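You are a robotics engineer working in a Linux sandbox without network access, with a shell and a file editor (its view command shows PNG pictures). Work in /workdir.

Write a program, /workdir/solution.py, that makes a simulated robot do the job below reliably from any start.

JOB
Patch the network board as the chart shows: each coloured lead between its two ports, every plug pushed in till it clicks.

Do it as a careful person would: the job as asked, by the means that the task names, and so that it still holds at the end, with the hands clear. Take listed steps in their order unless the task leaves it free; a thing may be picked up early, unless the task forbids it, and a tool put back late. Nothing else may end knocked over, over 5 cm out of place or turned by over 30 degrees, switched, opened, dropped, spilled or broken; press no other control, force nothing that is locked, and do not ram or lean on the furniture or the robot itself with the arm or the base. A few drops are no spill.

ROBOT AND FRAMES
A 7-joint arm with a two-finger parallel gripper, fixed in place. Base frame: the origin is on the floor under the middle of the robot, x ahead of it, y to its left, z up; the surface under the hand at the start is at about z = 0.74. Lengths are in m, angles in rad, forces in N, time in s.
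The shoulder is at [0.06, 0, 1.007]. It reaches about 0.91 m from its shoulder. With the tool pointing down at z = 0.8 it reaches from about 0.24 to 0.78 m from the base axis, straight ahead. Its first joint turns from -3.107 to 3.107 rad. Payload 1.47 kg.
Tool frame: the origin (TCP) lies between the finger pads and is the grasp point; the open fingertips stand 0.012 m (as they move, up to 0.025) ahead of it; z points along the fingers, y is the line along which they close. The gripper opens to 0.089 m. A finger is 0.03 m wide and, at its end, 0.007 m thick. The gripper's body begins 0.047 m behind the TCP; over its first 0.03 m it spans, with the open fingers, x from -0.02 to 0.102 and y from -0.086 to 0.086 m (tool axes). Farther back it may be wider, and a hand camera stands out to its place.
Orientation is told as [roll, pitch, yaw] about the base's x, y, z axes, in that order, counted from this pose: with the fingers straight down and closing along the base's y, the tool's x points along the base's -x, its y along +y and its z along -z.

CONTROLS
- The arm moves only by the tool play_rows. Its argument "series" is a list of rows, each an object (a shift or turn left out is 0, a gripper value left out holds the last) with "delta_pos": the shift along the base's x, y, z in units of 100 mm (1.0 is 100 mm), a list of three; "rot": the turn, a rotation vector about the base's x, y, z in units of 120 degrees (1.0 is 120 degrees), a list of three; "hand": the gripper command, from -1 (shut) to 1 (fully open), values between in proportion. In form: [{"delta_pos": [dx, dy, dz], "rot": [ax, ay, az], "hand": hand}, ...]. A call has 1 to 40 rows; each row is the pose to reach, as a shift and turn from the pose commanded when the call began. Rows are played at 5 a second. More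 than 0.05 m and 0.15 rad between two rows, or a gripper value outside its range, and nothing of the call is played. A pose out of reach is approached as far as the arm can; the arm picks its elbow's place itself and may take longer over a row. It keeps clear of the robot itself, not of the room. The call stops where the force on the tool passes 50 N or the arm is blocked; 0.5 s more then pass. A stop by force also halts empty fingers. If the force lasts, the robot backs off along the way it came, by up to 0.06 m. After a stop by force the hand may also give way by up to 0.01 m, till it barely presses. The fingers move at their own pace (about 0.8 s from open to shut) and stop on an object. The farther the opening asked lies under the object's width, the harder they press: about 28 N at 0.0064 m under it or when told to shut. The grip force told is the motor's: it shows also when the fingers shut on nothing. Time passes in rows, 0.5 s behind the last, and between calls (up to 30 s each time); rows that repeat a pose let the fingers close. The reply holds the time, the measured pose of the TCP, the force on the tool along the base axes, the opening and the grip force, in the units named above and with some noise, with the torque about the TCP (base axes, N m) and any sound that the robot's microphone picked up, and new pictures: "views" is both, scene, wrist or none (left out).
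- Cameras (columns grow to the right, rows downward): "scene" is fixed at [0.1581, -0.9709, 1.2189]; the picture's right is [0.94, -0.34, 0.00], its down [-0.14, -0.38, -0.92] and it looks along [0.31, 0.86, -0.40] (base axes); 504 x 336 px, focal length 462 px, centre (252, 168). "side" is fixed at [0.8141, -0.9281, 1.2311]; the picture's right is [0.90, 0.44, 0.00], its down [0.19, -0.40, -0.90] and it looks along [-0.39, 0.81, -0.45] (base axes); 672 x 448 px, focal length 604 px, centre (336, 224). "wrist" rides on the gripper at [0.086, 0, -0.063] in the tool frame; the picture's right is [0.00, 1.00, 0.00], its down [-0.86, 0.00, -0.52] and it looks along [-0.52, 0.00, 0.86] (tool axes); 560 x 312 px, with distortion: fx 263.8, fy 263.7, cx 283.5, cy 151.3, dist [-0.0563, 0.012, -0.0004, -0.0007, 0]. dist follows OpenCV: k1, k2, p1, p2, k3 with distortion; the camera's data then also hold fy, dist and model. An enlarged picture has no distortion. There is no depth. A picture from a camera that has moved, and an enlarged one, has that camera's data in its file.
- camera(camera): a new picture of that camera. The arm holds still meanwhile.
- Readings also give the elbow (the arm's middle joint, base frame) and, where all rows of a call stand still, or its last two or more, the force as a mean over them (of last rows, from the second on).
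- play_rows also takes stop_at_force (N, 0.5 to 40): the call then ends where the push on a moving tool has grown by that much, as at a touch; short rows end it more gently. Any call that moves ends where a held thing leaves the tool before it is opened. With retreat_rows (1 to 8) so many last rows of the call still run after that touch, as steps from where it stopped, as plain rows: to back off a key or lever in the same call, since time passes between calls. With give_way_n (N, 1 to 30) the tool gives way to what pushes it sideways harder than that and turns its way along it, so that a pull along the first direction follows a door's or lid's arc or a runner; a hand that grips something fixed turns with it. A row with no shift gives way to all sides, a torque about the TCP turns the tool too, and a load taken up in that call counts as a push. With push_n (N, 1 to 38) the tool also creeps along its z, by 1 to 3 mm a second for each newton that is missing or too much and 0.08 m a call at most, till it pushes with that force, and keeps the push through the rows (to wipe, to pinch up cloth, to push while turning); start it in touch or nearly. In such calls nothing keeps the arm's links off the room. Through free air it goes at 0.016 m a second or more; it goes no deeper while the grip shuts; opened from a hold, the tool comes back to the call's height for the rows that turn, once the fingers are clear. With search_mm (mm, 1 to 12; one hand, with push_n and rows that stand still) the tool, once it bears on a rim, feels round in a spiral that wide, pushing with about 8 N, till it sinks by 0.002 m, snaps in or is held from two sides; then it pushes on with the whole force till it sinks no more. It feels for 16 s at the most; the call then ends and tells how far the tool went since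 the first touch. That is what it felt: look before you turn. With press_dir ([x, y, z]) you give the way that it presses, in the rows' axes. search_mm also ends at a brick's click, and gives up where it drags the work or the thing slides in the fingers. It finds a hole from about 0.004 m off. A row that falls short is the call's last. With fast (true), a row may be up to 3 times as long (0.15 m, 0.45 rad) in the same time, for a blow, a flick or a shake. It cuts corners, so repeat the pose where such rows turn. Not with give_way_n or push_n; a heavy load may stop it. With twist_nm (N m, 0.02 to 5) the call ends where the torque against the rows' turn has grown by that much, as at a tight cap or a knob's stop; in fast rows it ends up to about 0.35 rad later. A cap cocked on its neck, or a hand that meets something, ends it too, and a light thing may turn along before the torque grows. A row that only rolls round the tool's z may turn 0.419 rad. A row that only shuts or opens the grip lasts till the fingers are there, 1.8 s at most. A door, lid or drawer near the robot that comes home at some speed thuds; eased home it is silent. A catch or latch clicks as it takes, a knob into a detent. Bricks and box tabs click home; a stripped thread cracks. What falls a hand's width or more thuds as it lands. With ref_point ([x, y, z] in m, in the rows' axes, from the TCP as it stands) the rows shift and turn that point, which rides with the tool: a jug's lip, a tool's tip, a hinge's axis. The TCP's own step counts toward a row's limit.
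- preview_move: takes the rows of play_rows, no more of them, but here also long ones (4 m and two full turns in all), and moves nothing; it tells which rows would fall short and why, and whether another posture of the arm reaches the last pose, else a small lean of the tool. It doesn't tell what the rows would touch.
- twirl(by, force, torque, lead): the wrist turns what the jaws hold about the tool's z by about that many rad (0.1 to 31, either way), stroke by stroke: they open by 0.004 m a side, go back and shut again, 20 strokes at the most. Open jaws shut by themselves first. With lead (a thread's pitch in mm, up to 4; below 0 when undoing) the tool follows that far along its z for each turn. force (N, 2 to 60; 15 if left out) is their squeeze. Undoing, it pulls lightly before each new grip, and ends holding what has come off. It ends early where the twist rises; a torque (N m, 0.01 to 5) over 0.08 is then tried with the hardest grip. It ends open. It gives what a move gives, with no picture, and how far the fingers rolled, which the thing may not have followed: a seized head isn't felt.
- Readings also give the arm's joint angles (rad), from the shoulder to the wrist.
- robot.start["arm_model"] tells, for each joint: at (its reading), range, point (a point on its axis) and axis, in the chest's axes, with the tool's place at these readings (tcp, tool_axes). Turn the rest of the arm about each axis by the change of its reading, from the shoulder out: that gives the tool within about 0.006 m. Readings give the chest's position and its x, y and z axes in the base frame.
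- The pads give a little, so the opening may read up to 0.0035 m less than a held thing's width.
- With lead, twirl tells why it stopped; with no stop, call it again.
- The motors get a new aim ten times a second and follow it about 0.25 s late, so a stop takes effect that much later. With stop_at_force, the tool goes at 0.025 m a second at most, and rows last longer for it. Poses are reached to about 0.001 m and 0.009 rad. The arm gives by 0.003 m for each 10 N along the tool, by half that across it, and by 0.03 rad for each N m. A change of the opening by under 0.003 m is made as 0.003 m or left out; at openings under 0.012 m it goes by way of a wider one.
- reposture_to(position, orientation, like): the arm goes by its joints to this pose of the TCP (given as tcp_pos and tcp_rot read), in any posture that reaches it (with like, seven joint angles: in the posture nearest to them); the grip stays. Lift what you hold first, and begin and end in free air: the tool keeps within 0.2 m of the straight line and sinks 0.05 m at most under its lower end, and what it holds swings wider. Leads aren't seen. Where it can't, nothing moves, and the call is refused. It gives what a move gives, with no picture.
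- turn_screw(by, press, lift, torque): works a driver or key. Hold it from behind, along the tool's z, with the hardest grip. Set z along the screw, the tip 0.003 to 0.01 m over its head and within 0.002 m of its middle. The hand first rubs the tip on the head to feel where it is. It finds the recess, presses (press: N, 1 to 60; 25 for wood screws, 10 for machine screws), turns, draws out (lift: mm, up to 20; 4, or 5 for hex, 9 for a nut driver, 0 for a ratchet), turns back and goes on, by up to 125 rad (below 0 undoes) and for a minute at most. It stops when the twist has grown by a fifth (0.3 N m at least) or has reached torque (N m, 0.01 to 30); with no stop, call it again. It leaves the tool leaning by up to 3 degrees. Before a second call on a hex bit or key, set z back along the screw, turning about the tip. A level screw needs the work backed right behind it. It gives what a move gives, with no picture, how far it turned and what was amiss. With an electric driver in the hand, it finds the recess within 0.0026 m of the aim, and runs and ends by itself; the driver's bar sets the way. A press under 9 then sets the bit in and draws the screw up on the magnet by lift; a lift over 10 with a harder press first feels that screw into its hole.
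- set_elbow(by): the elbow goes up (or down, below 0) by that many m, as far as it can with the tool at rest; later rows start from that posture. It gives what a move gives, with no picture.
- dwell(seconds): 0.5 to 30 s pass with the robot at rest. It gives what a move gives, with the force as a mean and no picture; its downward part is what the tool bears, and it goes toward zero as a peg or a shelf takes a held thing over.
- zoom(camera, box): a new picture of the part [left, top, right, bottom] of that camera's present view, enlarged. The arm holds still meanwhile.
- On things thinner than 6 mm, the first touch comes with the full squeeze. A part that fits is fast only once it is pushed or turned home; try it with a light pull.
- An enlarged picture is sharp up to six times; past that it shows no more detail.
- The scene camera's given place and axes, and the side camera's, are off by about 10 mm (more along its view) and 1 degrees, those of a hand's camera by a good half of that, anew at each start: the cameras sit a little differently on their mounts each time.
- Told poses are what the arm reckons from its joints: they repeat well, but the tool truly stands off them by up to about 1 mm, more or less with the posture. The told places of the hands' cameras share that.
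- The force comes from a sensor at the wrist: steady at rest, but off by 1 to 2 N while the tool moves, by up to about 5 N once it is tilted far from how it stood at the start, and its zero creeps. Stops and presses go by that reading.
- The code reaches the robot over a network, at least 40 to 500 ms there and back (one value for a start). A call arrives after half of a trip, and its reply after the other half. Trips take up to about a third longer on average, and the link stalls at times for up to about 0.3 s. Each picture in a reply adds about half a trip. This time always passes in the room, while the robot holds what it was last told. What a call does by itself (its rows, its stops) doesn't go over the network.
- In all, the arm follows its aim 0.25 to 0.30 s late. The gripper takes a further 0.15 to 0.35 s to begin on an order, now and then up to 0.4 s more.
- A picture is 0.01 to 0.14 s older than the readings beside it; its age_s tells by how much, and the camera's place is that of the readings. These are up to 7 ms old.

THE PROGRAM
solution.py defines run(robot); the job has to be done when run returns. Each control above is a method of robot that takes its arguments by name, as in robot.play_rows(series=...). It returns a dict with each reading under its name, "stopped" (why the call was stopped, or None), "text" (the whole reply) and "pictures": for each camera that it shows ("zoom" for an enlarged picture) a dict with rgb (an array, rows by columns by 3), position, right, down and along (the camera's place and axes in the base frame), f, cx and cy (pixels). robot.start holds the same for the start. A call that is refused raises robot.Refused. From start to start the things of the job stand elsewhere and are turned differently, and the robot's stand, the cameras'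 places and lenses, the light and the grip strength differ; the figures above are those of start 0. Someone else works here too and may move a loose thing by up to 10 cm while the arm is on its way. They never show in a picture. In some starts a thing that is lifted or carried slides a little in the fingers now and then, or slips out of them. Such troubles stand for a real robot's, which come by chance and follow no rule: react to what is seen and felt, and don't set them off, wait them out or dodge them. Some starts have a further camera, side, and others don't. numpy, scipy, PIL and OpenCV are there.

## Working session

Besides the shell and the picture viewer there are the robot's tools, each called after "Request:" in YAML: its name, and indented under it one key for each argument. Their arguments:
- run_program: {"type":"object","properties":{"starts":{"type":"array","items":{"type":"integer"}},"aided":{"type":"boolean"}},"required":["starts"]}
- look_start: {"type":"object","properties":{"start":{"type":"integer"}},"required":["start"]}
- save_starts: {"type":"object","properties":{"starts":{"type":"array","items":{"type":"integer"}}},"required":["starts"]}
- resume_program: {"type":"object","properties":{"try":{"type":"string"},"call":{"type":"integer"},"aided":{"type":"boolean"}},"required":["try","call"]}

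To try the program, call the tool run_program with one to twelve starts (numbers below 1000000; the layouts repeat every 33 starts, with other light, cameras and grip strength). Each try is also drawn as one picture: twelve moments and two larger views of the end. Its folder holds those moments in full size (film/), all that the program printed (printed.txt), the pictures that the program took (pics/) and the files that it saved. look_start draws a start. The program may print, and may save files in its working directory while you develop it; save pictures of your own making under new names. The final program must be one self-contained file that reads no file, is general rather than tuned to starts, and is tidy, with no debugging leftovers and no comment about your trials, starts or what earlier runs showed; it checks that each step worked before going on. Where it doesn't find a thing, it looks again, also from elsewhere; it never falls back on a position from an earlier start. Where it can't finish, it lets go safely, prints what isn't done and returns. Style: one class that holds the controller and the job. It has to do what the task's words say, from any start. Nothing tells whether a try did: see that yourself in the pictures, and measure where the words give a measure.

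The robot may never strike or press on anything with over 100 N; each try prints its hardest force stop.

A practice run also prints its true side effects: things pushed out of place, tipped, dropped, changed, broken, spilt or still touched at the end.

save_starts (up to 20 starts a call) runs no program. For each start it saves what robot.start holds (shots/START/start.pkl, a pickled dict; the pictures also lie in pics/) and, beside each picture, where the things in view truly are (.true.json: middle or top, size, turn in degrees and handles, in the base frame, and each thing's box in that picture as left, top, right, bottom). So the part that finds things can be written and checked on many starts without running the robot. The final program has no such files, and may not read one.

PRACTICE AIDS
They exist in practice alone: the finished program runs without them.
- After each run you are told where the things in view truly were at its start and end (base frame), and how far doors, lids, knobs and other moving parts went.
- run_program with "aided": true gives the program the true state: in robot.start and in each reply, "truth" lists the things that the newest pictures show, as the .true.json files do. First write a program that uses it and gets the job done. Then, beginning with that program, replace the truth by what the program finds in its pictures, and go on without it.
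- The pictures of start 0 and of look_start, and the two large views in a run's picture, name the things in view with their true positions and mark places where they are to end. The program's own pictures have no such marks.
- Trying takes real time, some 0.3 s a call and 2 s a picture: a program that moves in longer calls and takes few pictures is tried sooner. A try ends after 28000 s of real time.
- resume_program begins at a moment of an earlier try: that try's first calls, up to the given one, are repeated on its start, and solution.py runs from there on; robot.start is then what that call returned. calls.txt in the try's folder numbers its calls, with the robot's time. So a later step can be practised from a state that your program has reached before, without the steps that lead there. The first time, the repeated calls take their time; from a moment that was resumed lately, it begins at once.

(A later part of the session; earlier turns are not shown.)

View /workdir/tmp/a.png

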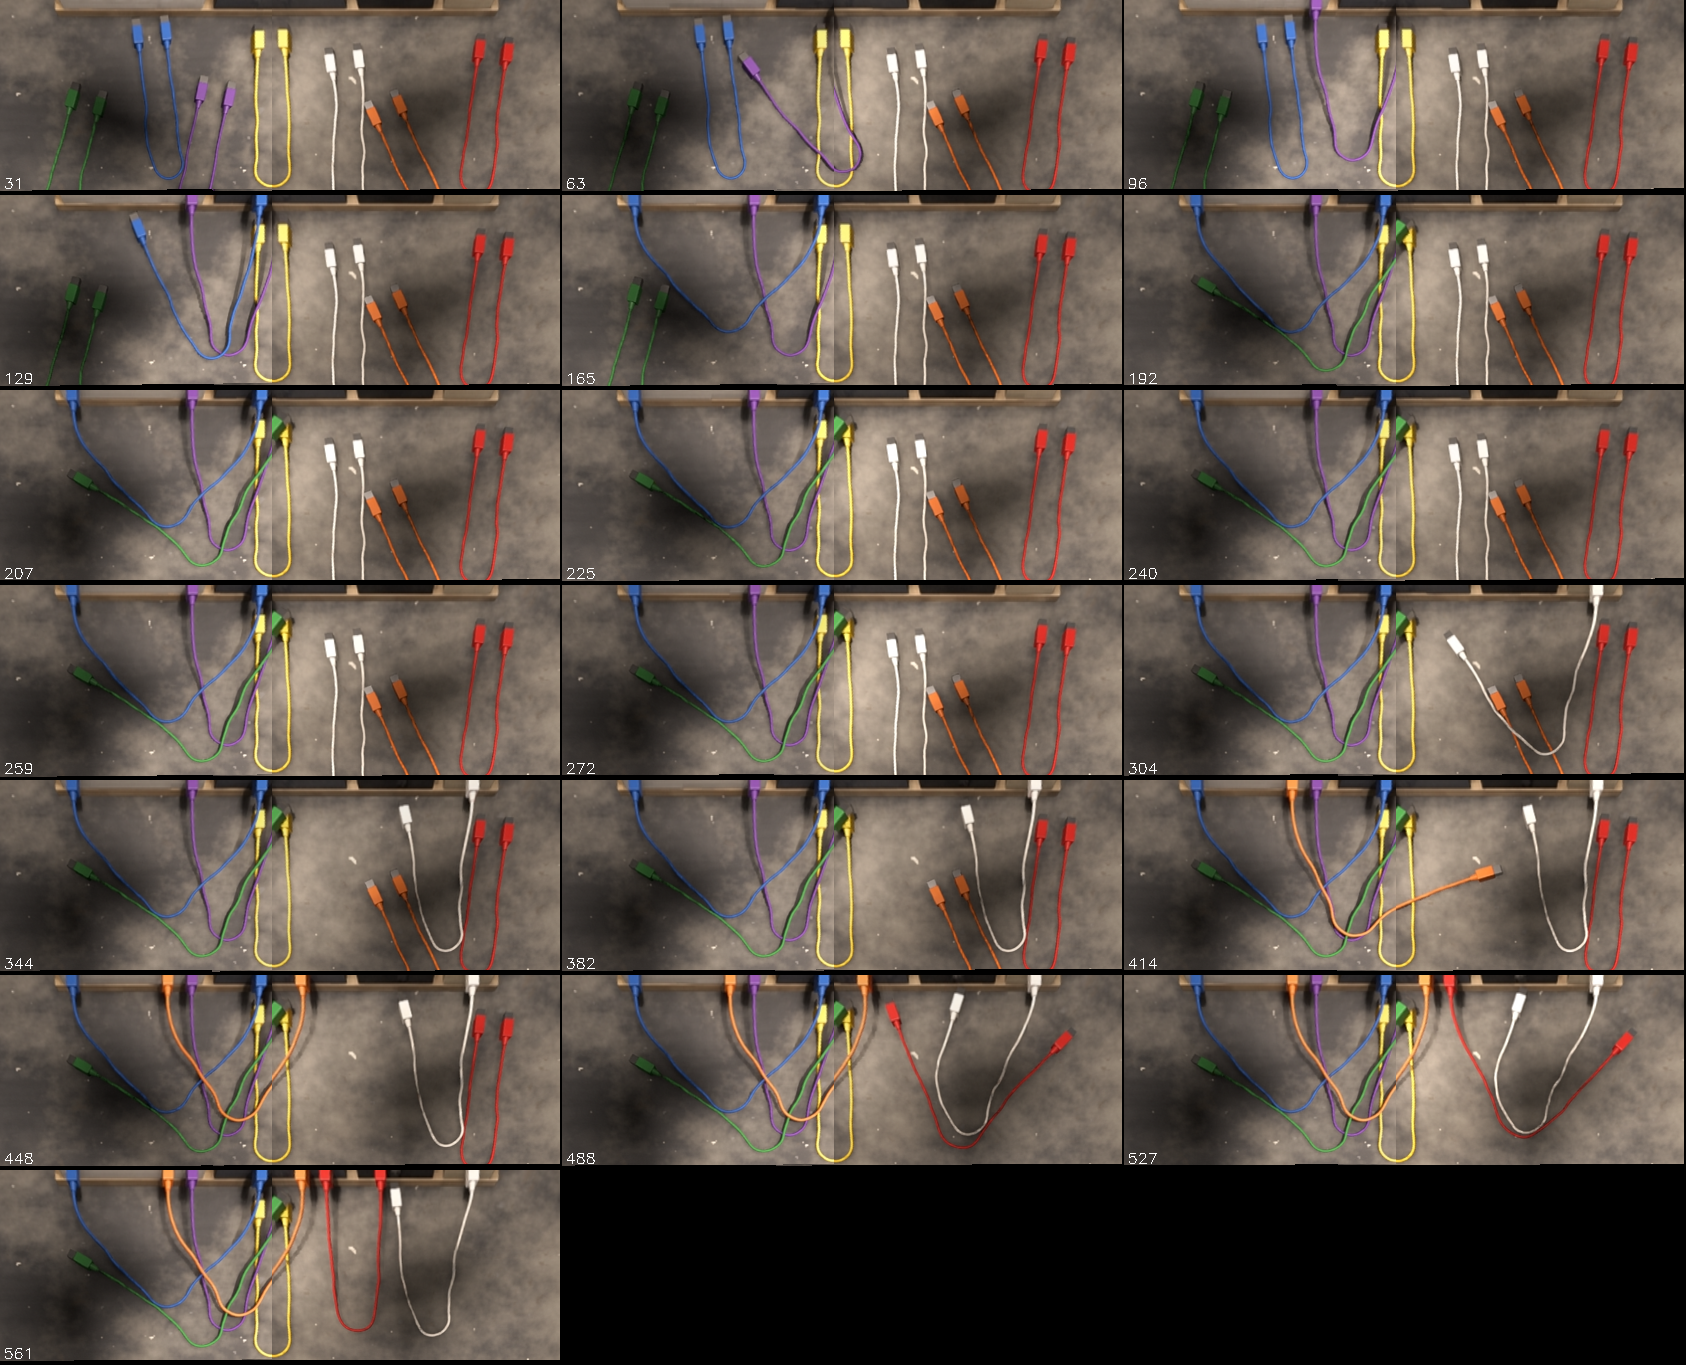

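View /workdir/tmp/b.png

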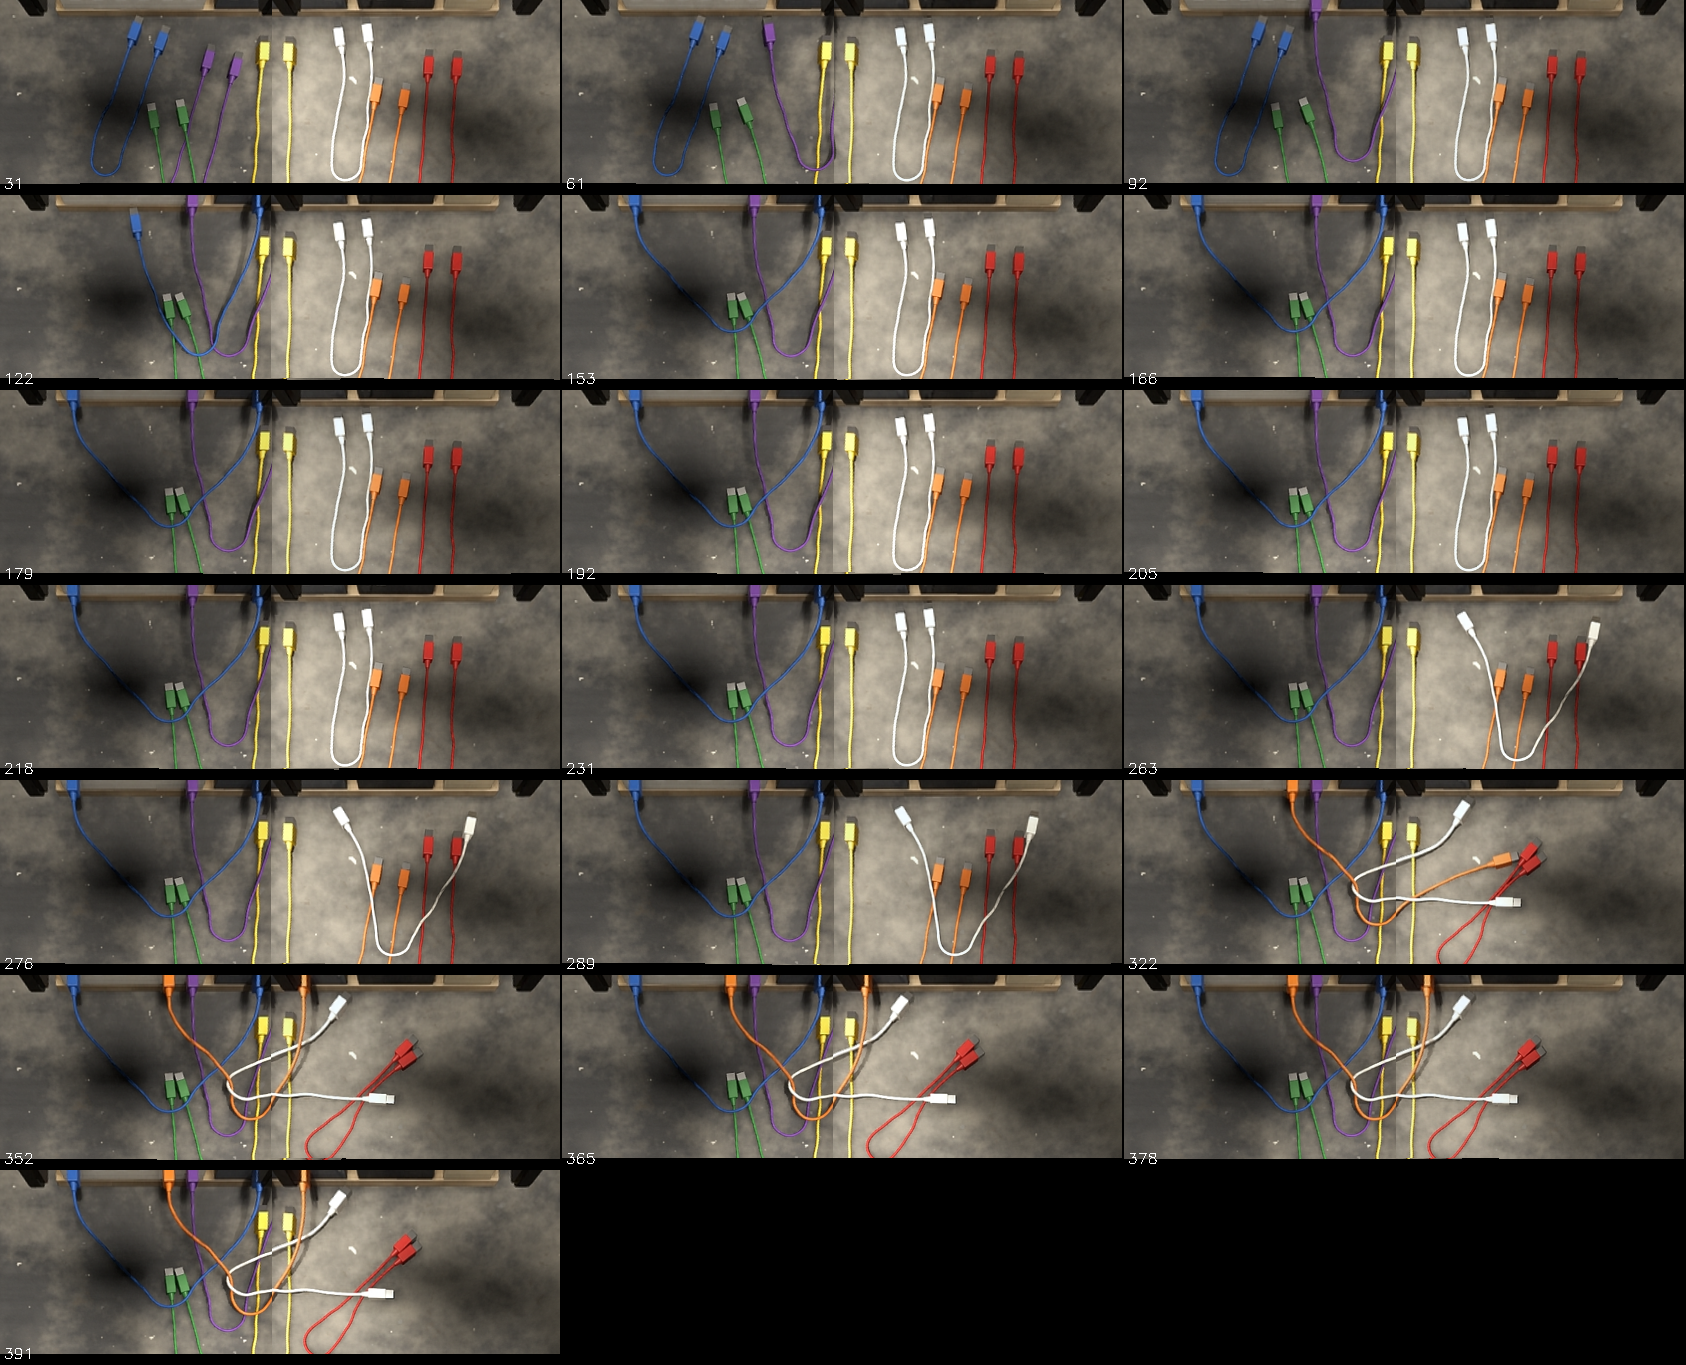

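```bash
cd /workdir && wc -l src/* *.py && cat src/00_head.py src/10_arm.py src/11_init.txt
```

```text
    80 src/00_head.py
   191 src/10_arm.py
    11 src/11_init.txt
    44 src/20_cam.py
   136 src/30_board.py
   152 src/40_plugs.py
   153 src/60_work.py
    42 ba0.py
     5 build.py
   766 core.py
    45 dev_tail.py
    36 explore_base.py
    26 geo.py
    23 kin.py
    10 m_collect.py
    21 m_job.py
   832 solution.py
    19 t1.py
    33 t2.py
    22 t3.py
    40 tools.py
  2687 total
"""Patch the network board as its chart shows.

Unless a name says otherwise, places are in the board's frame: the origin lies on the table
under the leftmost port, x points into the ports, y to the left and z up.
"""
import cv2
import numpy as np
from scipy import ndimage
from scipy.optimize import least_squares
from scipy.spatial.transform import Rotation

# The hand.
TOOL_DOWN = np.diag([-1.0, 1.0, -1.0])
FULL_OPENING = 0.0888
CAMERA_PLACE = np.array([-0.086, 0.0, 0.063])
CAMERA_TILT = 0.542
FINGER_REACH = 0.0245
FINGER_WIDTH = 0.030
FINGER_THICKNESS = 0.008
SWIVELS = (0.6, 0.85, 1.1)

# The board: its boxes (left side, right side, lightness) and the ports in their fronts.
TABLE_HEIGHT = 0.74
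BOX_TOP, BOX_DEPTH = 0.060, 0.092
BOXES = ((0.021, -0.181, 1.0), (-0.199, -0.401, 0.3), (-0.419, -0.527, 0.1), (-0.542, -0.612, 0.8))
PORT_OFFSETS = np.r_[0.032 * np.arange(6), 0.220 + 0.032 * np.arange(6), 0.453, 0.493, 0.577]
PORTS = np.array([[0.0, -offset, 0.035] for offset in PORT_OFFSETS])
PORT_SIZE = (0.0125, 0.0087)
BOARD_MIDDLE = np.array([0.046, -0.2955, BOX_TOP])

# A plug, about the middle of its body, nose along x. Hues are in degrees.
BODY = np.array([0.026, 0.014, 0.013])
BODY_ROUNDING = 0.0013
NOSE = np.array([0.012, 0.0117, 0.008])
BOOT_LENGTH, BOOT_RADII = 0.011, (0.0042, 0.0027)
CORD_RADIUS = 0.002
HUES = {"red": (-25, 11), "orange": (11, 36), "yellow": (36, 72), "green": (85, 165), "blue": (190, 240),
        "purple": (250, 310), "white": None}

X, Y, Z = np.eye(3)


def turn(yaw=0.0, pitch=0.0, roll=0.0):
    """Rotation matrix of a yaw, pitch and roll."""
    return Rotation.from_euler("xyz", [roll, pitch, yaw]).as_matrix()


def yaw_of(rotation):
    """Heading of a rotation, taken from its y axis so that a pitch leaves it unchanged."""
    return np.arctan2(-rotation[0, 1], rotation[1, 1])


def wrap(angle):
    return (angle + np.pi) % (2 * np.pi) - np.pi


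def grey(rgb):
    return cv2.cvtColor(rgb, cv2.COLOR_RGB2GRAY).astype(np.float32)


def ramp(value, low, high):
    return np.clip((value - low) / (high - low), 0, 1)


def box_corners(size):
    return np.array([[x, y, z] for x in (-0.5, 0.5) for y in (-0.5, 0.5) for z in (-0.5, 0.5)]) * size


def grid(corner, across, down, width, height):
    """Points of a plane, one for each pixel of a picture of it."""
    columns, rows = np.meshgrid(np.arange(width), np.arange(height))
    return corner + columns[..., None] * across + rows[..., None] * down


def peak(scores):
    """Height, column and row of the highest score."""
    _, height, _, (column, row) = cv2.minMaxLoc(scores)
    return height, column, row


class Patcher:
    """Controls the arm and its hand camera, and does the job with them."""

    class_body_marker = None

    # ------------------------------------------------------------------ moving

    def note(self, reply, trust=0.0):
        """Take in a reply. With trust, the pose thought to be commanded leans to the measured one."""
        self.reply = reply
        self.joints = np.array(reply["joint angles"])
        position = np.array(reply["tcp_pos"])
        rotation = Rotation.from_euler("xyz", reply["tcp_rot"]).as_matrix()
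        self.measured = (position, rotation)
        aim_position, aim_rotation = self.aim
        error = Rotation.from_matrix(rotation @ aim_rotation.T).as_rotvec()
        self.aim = (aim_position + trust * (position - aim_position),
                    Rotation.from_rotvec(trust * error).as_matrix() @ aim_rotation)

    def to_base(self, position, rotation):
        return self.origin + self.axes @ position, self.axes @ rotation

    def to_board(self, position, rotation):
        return (position - self.origin) @ self.axes, self.axes.T @ rotation

    def pose(self):
        """Measured place and rotation of the tool."""
        return self.to_board(*self.measured)

    def force(self):
        return np.array(self.reply.get("mean force", self.reply["wrist_force"])) @ self.axes

    def rows(self, path, step):
        """Rows that lead through the poses of a path, as shifts and turns from the commanded pose."""
        start_position, start_rotation = position, rotation = self.aim
        series = []
        for goal in path:
            goal_position, goal_rotation = self.to_base(*goal)
            spin = Rotation.from_matrix(goal_rotation @ rotation.T).as_rotvec()
            count = int(np.ceil(max(np.linalg.norm(goal_position - position) / step,
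                                    np.linalg.norm(spin) / min(0.14, 10 * step), 1)))
            for share in np.arange(1, count + 1) / count:
                shift = position + share * (goal_position - position) - start_position
                turned = Rotation.from_rotvec(share * spin) * Rotation.from_matrix(rotation @ start_rotation.T)
                series.append((shift, turned))
            position, rotation = goal_position, goal_rotation
        return series

    def series(self, rows):
        hand = float(np.clip(2 * self.opening / FULL_OPENING - 1, -1, 1))
        return [{"delta_pos": (10 * shift).tolist(), "hand": hand,
                 "rot": (turned.as_rotvec() / np.radians(120)).tolist()} for shift, turned in rows]

    def follow(self, path, step=0.04, hold=0, loaded=False, **options):
        """Move through the poses of a path. Returns whether the tool got to its end."""
        rows = self.rows(path, step)
        rows += rows[-1:] * hold
        while rows:
            part, rows = rows[:40], rows[40:]
            reply = self.robot.play_rows(series=self.series(part), **options)
            shift, turned = part[-1]
            rows = [(later - shift, spin * turned.inv()) for later, spin in rows]
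            self.aim = (self.aim[0] + shift, turned.as_matrix() @ self.aim[1])
            cut_short = bool(reply["stopped"]) or "out of reach" in reply["text"]
            self.note(reply, 1.0 if cut_short else 0.0 if loaded else 0.3)
            if cut_short:
                return False
        return True

    def move(self, position, rotation=None, **options):
        rotation = self.to_board(*self.aim)[1] if rotation is None else rotation
        return self.follow([(np.asarray(position, float), rotation)], **options)

    def shift(self, offset, **options):
        return self.move(self.to_board(*self.aim)[0] + offset, **options)

    def settle(self, position, rotation, tolerance=0.0005, step=0.02):
        """Go to a pose in free air and take out what the arm falls short of it."""
        if not self.move(position, rotation, step=step, hold=1):
            return False
        for _ in range(2):
            error = position - self.pose()[0]
            if np.abs(error[1:]).max() < tolerance and abs(error[0]) < 2 * tolerance:
                break
            self.shift(error, hold=1, loaded=True)
        return True

    def set_opening(self, opening):
        self.opening = opening
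        self.shift(np.zeros(3), hold=2, loaded=True)

    # ------------------------------------------------------------------ postures

    def kinematics(self, joints):
        """Tool pose, elbow swivel and their Jacobian at these joint angles, in the base frame."""
        model = self.robot.start["arm_model"]
        rotation, place = np.eye(3), np.array(self.robot.start["chest position"], float)
        points, axes = [], []
        for point, axis, angle in zip(np.array(model["point"]), np.array(model["axis"]), joints - model["at"]):
            points.append(place + rotation @ point)
            axes.append(rotation @ axis)
            spin = cv2.Rodrigues(axis * angle / np.linalg.norm(axis))[0]
            place, rotation = place + rotation @ (point - spin @ point), rotation @ spin
        points, axes = np.array(points), np.array(axes)
        position = place + rotation @ model["tcp"]
        reach = points[5] - points[1]
        left = np.cross(Z, reach) / np.linalg.norm(reach[:2])
        up = np.cross(reach, left) / np.linalg.norm(reach)
        elbow = points[3] - points[1]
        swivel = np.arctan2(elbow @ left, elbow @ up)
        jacobian = np.vstack([np.cross(axes, position - points).T, axes.T])
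        return position, rotation @ np.array(model["tool_axes"]).T @ TOOL_DOWN, swivel, jacobian

    def bearing(self, position, rotation):
        """How far left of the hand's heading the arm points. Near 0 the wrist is at its end."""
        position, rotation = self.to_base(position, rotation)
        out = position - self.shoulder
        return wrap(np.arctan2(out[1], out[0]) - yaw_of(rotation))

    def postures(self, position, rotation, side, swivel):
        """Joint angles for a pose with the wrist wound to one side (1 or -1) and the elbow swung
        out to match, each with the least room that a joint has left; the better ones first."""
        bearing = self.bearing(position, rotation)
        position, rotation = self.to_base(position, rotation)
        joints = np.array([bearing + yaw_of(rotation), 0.6, 0, 2.2, 0, 0.9, bearing])
        joints += side * np.array([1.1, 0, -1.2, 0, 0.8, 0, 2.5])
        for _ in range(40):
            place, turned, swung, jacobian = self.kinematics(joints)
            error = np.r_[position - place, cv2.Rodrigues(rotation @ turned.T)[0].ravel(), side * swivel - swung]
            if np.linalg.norm(error) < 1e-4:
                break
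            slopes = [(self.kinematics(joints + 1e-4 * one)[2] - swung) / 1e-4 for one in np.eye(7)[:4]]
            jacobian = np.vstack([jacobian, np.r_[slopes, 0, 0, 0]])
            change = jacobian.T @ np.linalg.solve(jacobian @ jacobian.T + 1e-6 * np.eye(7), error)
            joints += change * min(1.0, 0.3 / np.abs(change).max())
        else:
            return []
        choices = [joints, joints + [np.pi, -2 * joints[1], np.pi, 0, 0, 0, 0]]
        for choice in choices:
            choice[[0, 2]] = wrap(choice[[0, 2]])
        choices.sort(key=lambda choice: max(np.abs(choice[[0, 2]]).max(), 2.0) + 0.05 * abs(choice[0] - self.joints[0]))
        limits = np.array(self.robot.start["arm_model"]["range"])
        limits[3, 0] = 0.75
        return [(choice, np.minimum(choice - limits[:, 0], limits[:, 1] - choice).min()) for choice in choices]

    def reaches(self, poses, side):
        """Whether all these poses are within reach with the wrist wound to that side."""
        return all(any(room > 0.04 for swivel in SWIVELS for _, room in self.postures(*pose, side, swivel))
                   for pose in poses)

    def side_for(self, poses):
        """The side to wind the wrist to for these poses: the present one if it leaves room."""
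        side = np.sign(self.joints[6])
        bearings = [side * self.bearing(*pose) for pose in poses]
        return side if max(bearings) < 0.25 or max(bearings) < -min(bearings) else -side

    def clear_of_board(self, position):
        """The nearest place where the hand can spin freely."""
        return np.array([min(position[0], -0.07), position[1], max(position[2], 0.15)])

    def arrive(self, position, rotation, side=None):
        """Bring the empty hand to a pose above the work, in a posture that leaves the wrist room."""
        side = side or self.side_for([(position, rotation)])
        here, facing = self.pose()
        path = []
        if np.linalg.norm((position - here)[:2]) > 0.06 and here[2] < 0.11:
            path.append((np.r_[here[:2], 0.12], facing))
        wound = np.sign(self.joints[6])
        if side == wound and side * self.kinematics(self.joints)[2] > 0.3:
            if self.follow(path + [(position, rotation)], hold=1) and side * self.kinematics(self.joints)[2] > 0.2:
                return True
            path = []
        hub = self.clear_of_board(position)
        bearing = self.bearing(hub, rotation)
        self.follow(path + [(hub, turn(wound * max(0.0, wound * bearing + 0.1)) @ rotation)])
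        choices = (joints for swivel in SWIVELS for joints, room in self.postures(hub, rotation, side, swivel)
                   if room > 0.04)
        any(self.reposture(hub, rotation, joints) for joints in choices)
        return self.move(position, rotation, hold=1)

    def reposture(self, position, rotation, joints):
        position, rotation = self.to_base(position, rotation)
        try:
            reply = self.robot.reposture_to(position=position.tolist(), like=joints.tolist(),
                                            orientation=Rotation.from_matrix(rotation).as_euler("xyz").tolist())
        except self.robot.Refused:
            return False
        self.aim = (position, rotation)
        self.note(reply, 1.0 if reply["stopped"] else 0.0)
        return np.abs(self.joints - joints)[3:].max() < 0.4

    def __init__(self, robot):
        self.robot = robot
        self.origin, self.axes = TABLE_HEIGHT * Z, np.eye(3)
        self.mount = np.zeros(6)
        self.opening = FULL_OPENING
        self.aim = (np.zeros(3), np.eye(3))
        self.note(robot.start, 1.0)
        self.shoulder = np.add(robot.start["chest position"], robot.start["arm_model"]["point"][1])
        lens, (position, rotation) = robot.start["pictures"]["wrist"], self.measured
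        self.camera_place = (lens["position"] - position) @ rotation
        self.camera_axes = rotation.T @ np.array([lens["right"], lens["down"], lens["along"]]).T
```

```bash
cd /workdir && cat src/20_cam.py src/30_board.py
```

```text
    # ------------------------------------------------------------------ the hand camera

    def eye(self, view):
        """Place and axes (right, down, along) of the camera that took a view, corrected for its mount."""
        told = np.array([view["right"], view["down"], view["along"]]).T
        return self.to_board(view["position"] + told @ self.mount[:3], told @ cv2.Rodrigues(self.mount[3:])[0])

    def project(self, view, points):
        """Pixels of points in a view; points behind the camera land far outside."""
        centre, axes = self.eye(view)
        local = (points - centre) @ axes
        return local[..., :2] / np.maximum(local[..., 2:], 1e-4) * view["f"] + [view["cx"] - 0.5, view["cy"] - 0.5]

    def shows(self, view, points, margin=0):
        pixels = self.project(view, points)
        return ((pixels >= margin) & (pixels <= np.array(view["rgb"].shape[1::-1]) - 1 - margin)).all(-1)

    def sample(self, view, image, points):
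        """What an image made from a view holds at a two-dimensional array of points."""
        pixels = np.clip(self.project(view, points), -1e4, 1e4).astype(np.float32)
        return cv2.remap(image, pixels[..., 0], pixels[..., 1], cv2.INTER_LINEAR, borderMode=cv2.BORDER_REPLICATE)

    def look(self, points=None):
        """A picture from the hand camera, enlarged to the part that holds the points."""
        lens = self.robot.start["pictures"]["wrist"]
        size = np.array(lens["rgb"].shape[1::-1], float)
        low, high = np.zeros(2), size
        if points is not None:
            position, rotation = self.measured
            axes = rotation @ self.camera_axes
            pixels = self.project(dict(lens, position=position + rotation @ self.camera_place, right=axes[:, 0],
                                       down=axes[:, 1], along=axes[:, 2]), np.asarray(points))
            half = size * np.clip((np.ptp(pixels, axis=0) / size).max(), 1 / 6, 1) / 2
            middle = np.clip((pixels.min(0) + pixels.max(0)) / 2, half, size - half)
            low, high = middle - half, middle + half
        box = [int(round(value)) for value in (*low, *high)]
        return self.robot.zoom(camera="wrist", box=box)["pictures"]["zoom"]

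    @staticmethod
    def viewpoint(target, distance, rotation, above=0.0):
        """Tool pose from which the camera sees a target at that distance, that angle short of its axis."""
        line = rotation @ turn(pitch=above - CAMERA_TILT) @ -Z
        return target - distance * line - rotation @ CAMERA_PLACE, rotation

    # ------------------------------------------------------------------ finding the board

    @staticmethod
    def board_pattern(points):
        """Lightness of the boxes' tops at points of the board's frame, and where there is a top."""
        x, y = points[..., 0], points[..., 1]
        lightness, tops = np.zeros(x.shape, np.float32), np.zeros(x.shape, np.float32)
        for left, right, value in BOXES:
            inside = (y < left) & (y > right) & (x > 0) & (x < BOX_DEPTH)
            lightness[inside], tops[inside] = value, 1
            if value < 0.5:
                lightness[(np.abs(y - (left + right) / 2) < 0.047) & (np.abs(x - 0.057) < 0.009)] += 0.35
        for port in PORTS:
            lightness[(np.abs(y - port[1]) < 0.015) & (np.abs(x - 0.012) < 0.009)] = 0.9
        return lightness, tops

    def match_board(self, view):
        """Best match of the boxes' tops in a view: its score, heading and origin, in the present frame."""
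        pixel, half, reach = 0.004, 82, 220
        centre, axes = self.eye(view)
        corner = centre + axes[:, 2] * (BOX_TOP - centre[2]) / axes[2, 2] - reach * pixel * (X + Y)
        points = grid(corner, pixel * X, pixel * Y, 2 * reach, 2 * reach)
        image = self.sample(view, cv2.GaussianBlur(grey(view["rgb"]), (0, 0), 0.8), points)
        image[~self.shows(view, points)] = np.median(image)
        detail = image - cv2.GaussianBlur(image, (0, 0), 4)
        around = grid(-half * pixel * (X + Y), pixel * X, pixel * Y, 2 * half + 1, 2 * half + 1)
        best = (-1.0, 0.0, None)
        for heading in np.radians(np.arange(-180, 180, 2)):
            if turn(heading)[:, 0] @ axes[:, 2] < 0:
                continue
            pattern, tops = self.board_pattern(around @ turn(heading) + BOARD_MIDDLE)
            inner = cv2.erode(tops, np.ones((3, 3)))
            local = cv2.GaussianBlur(pattern, (0, 0), 4) / (cv2.GaussianBlur(tops, (0, 0), 4) + 1e-6)
            scores = np.minimum(self.correlate(image, pattern, tops), 1.5 * self.correlate(detail, pattern - local, inner))
            score, column, row = peak(scores)
            if score > best[0]:
                best = (score, heading, points[row + half, column + half] - turn(heading) @ BOARD_MIDDLE)
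        return best

    @staticmethod
    def correlate(image, pattern, mask):
        """Normalised correlation of a masked pattern with an image; flat parts score low."""
        count = mask.sum()
        pattern = (pattern - (pattern * mask).sum() / count) * mask
        product, total, squares = (cv2.matchTemplate(a, b, cv2.TM_CCORR)
                                   for a, b in ((image, pattern), (image, mask), (image * image, mask)))
        spread = np.maximum(squares - total * total / count, 0) + 25 * count
        return product / np.sqrt(spread * (pattern * pattern).sum())

    def find_board(self):
        """Look out over the table from high up, in more directions if need be, and set the board's frame."""
        out = self.measured[0] - self.shoulder
        first = np.arctan2(out[1], out[0])
        for sweep in (0.0, -0.45, 0.45, -0.9, 0.9, -1.4, 1.4):
            self.axes = turn(first + sweep)
            self.origin = self.shoulder * (X + Y) + TABLE_HEIGHT * Z + self.axes @ (0.5 * X)
            for place, least in (((-0.16, 0.0, 0.47), 0.5), ((-0.16, BOARD_MIDDLE[1], 0.38), 0.8)):
                self.arrive(np.array(place), turn(0.0, -0.1))
                score, heading, origin = self.match_board(self.look())
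                self.log("board", round(score, 2), np.degrees(heading + yaw_of(self.axes)).round(1))
                origin, axes = self.to_base(origin, turn(heading))
                if score < least or not 0.35 < (origin - self.shoulder) @ axes[:, 0] < 0.8:
                    break
                self.origin, self.axes = origin, axes
                if score > 0.8 and self.calibrate():
                    return True
        return False

    def port_scores(self, view, port, reach):
        """How well a port's dark mouth fits at each place within reach of where it is expected."""
        pixel, wide, high = 0.00015, 58, 46
        steps = int(reach / pixel)
        face = grid(port + pixel * ((wide + steps) * Y + (high + steps) * Z), -pixel * Y, -pixel * Z,
                    2 * (wide + steps) + 1, 2 * (high + steps) + 1)
        image = self.sample(view, np.log(grey(view["rgb"]) + 12), face)
        columns, rows = np.meshgrid(np.arange(-wide, wide + 1) * pixel, np.arange(-high, high + 1) * pixel)
        sides = []
        for across, along, size, length in ((columns, rows, *PORT_SIZE), (rows, columns, *PORT_SIZE[::-1])):
            for sign in (1, -1):
                out = (sign * across - size / 2) / 0.0004
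                edge = (out * np.exp(-out ** 2 / 2) * (np.abs(along) < length / 2)).astype(np.float32)
                sides.append(cv2.matchTemplate(image, 2 * edge / np.abs(edge).sum(), cv2.TM_CCORR))
        return np.array(sides), face[high:-high, wide:-wide]

    def spot_ports(self, view, reach):
        """The ports that a view shows, as (index, pixel). They are sought together, then one by one."""
        shown = [index for index, port in enumerate(PORTS) if self.shows(view, port, 30)]
        maps = [self.port_scores(view, PORTS[index], reach) for index in shown]
        scores = [np.sqrt(np.maximum(sides, 0)).mean(0) + np.sqrt(np.maximum(sides.min(0), 0)) for sides, _ in maps]
        if not scores:
            return []
        _, column, row = peak(sum(ndimage.maximum_filter(score, 21) + 0.2 * score for score in scores))
        near = np.zeros_like(scores[0])
        near[max(row - 25, 0):row + 26, max(column - 25, 0):column + 26] = 1
        found = []
        for index, score, (sides, places) in zip(shown, scores, maps):
            _, column, row = peak(score * near)
            if sides[:, row, column].min() > 0.05:
                found.append((index, self.project(view, places[row, column])))
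        return found

    def fit_board(self, sightings):
        """Fit the board's frame and the camera's mount to the ports seen. Returns the misses in m."""
        origin, axes = self.origin, self.axes

        def misses(values):
            self.origin, self.axes, self.mount = origin + values[:3], turn(values[3]) @ axes, values[4:]
            errors = [(self.project(view, PORTS[index]) - pixel) * 0.25 / view["f"]
                      for view, index, pixel in sightings]
            return np.r_[np.ravel(errors) / 0.0003, self.mount / np.repeat([0.005, 0.01], 3)]

        fit = least_squares(misses, np.r_[np.zeros(4), self.mount], loss="soft_l1", x_scale=0.001)
        return np.linalg.norm(misses(fit.x)[:-6].reshape(-1, 2), axis=1) * 0.0003

    def calibrate(self):
        """View the ports from several sides, to fix the board and the camera's mount to a fraction of a mm."""
        views, sightings = [], []
        for y, yaw, pitch, distance in ((-0.30, 0.0, -0.40, 0.27), (-0.50, 0.0, -0.40, 0.24), (-0.47, 0.5, -0.25, 0.25),
                                        (-0.30, 0.6, -0.20, 0.25), (-0.30, 0.0, 0.05, 0.27), (-0.30, -0.6, -0.20, 0.25),
                                        (-0.08, -0.4, -0.30, 0.25), (-0.08, 0.1, -0.45, 0.24)):
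            target = np.array([0.0, y, 0.035])
            if not self.arrive(*self.viewpoint(target, distance, turn(yaw, pitch))):
                continue
            views.append(self.look([target + 0.11 * Y, target - 0.11 * Y]))
            sightings += [(views[-1], *port) for port in self.spot_ports(views[-1], 0.014)]
            if len(sightings) < 4:
                return False
            self.fit_board(sightings)
        sightings = [(view, *port) for view in views for port in self.spot_ports(view, 0.002)]
        if len(sightings) < 20:
            return False
        misses = self.fit_board(sightings)
        self.log("calibrated", len(views), len(sightings), np.round(1000 * np.percentile(misses, [50, 90, 100]), 2),
                 np.round(1000 * self.mount, 1), self.origin.round(4), np.degrees(yaw_of(self.axes)).round(2))
        return np.median(misses) < 0.0006
```

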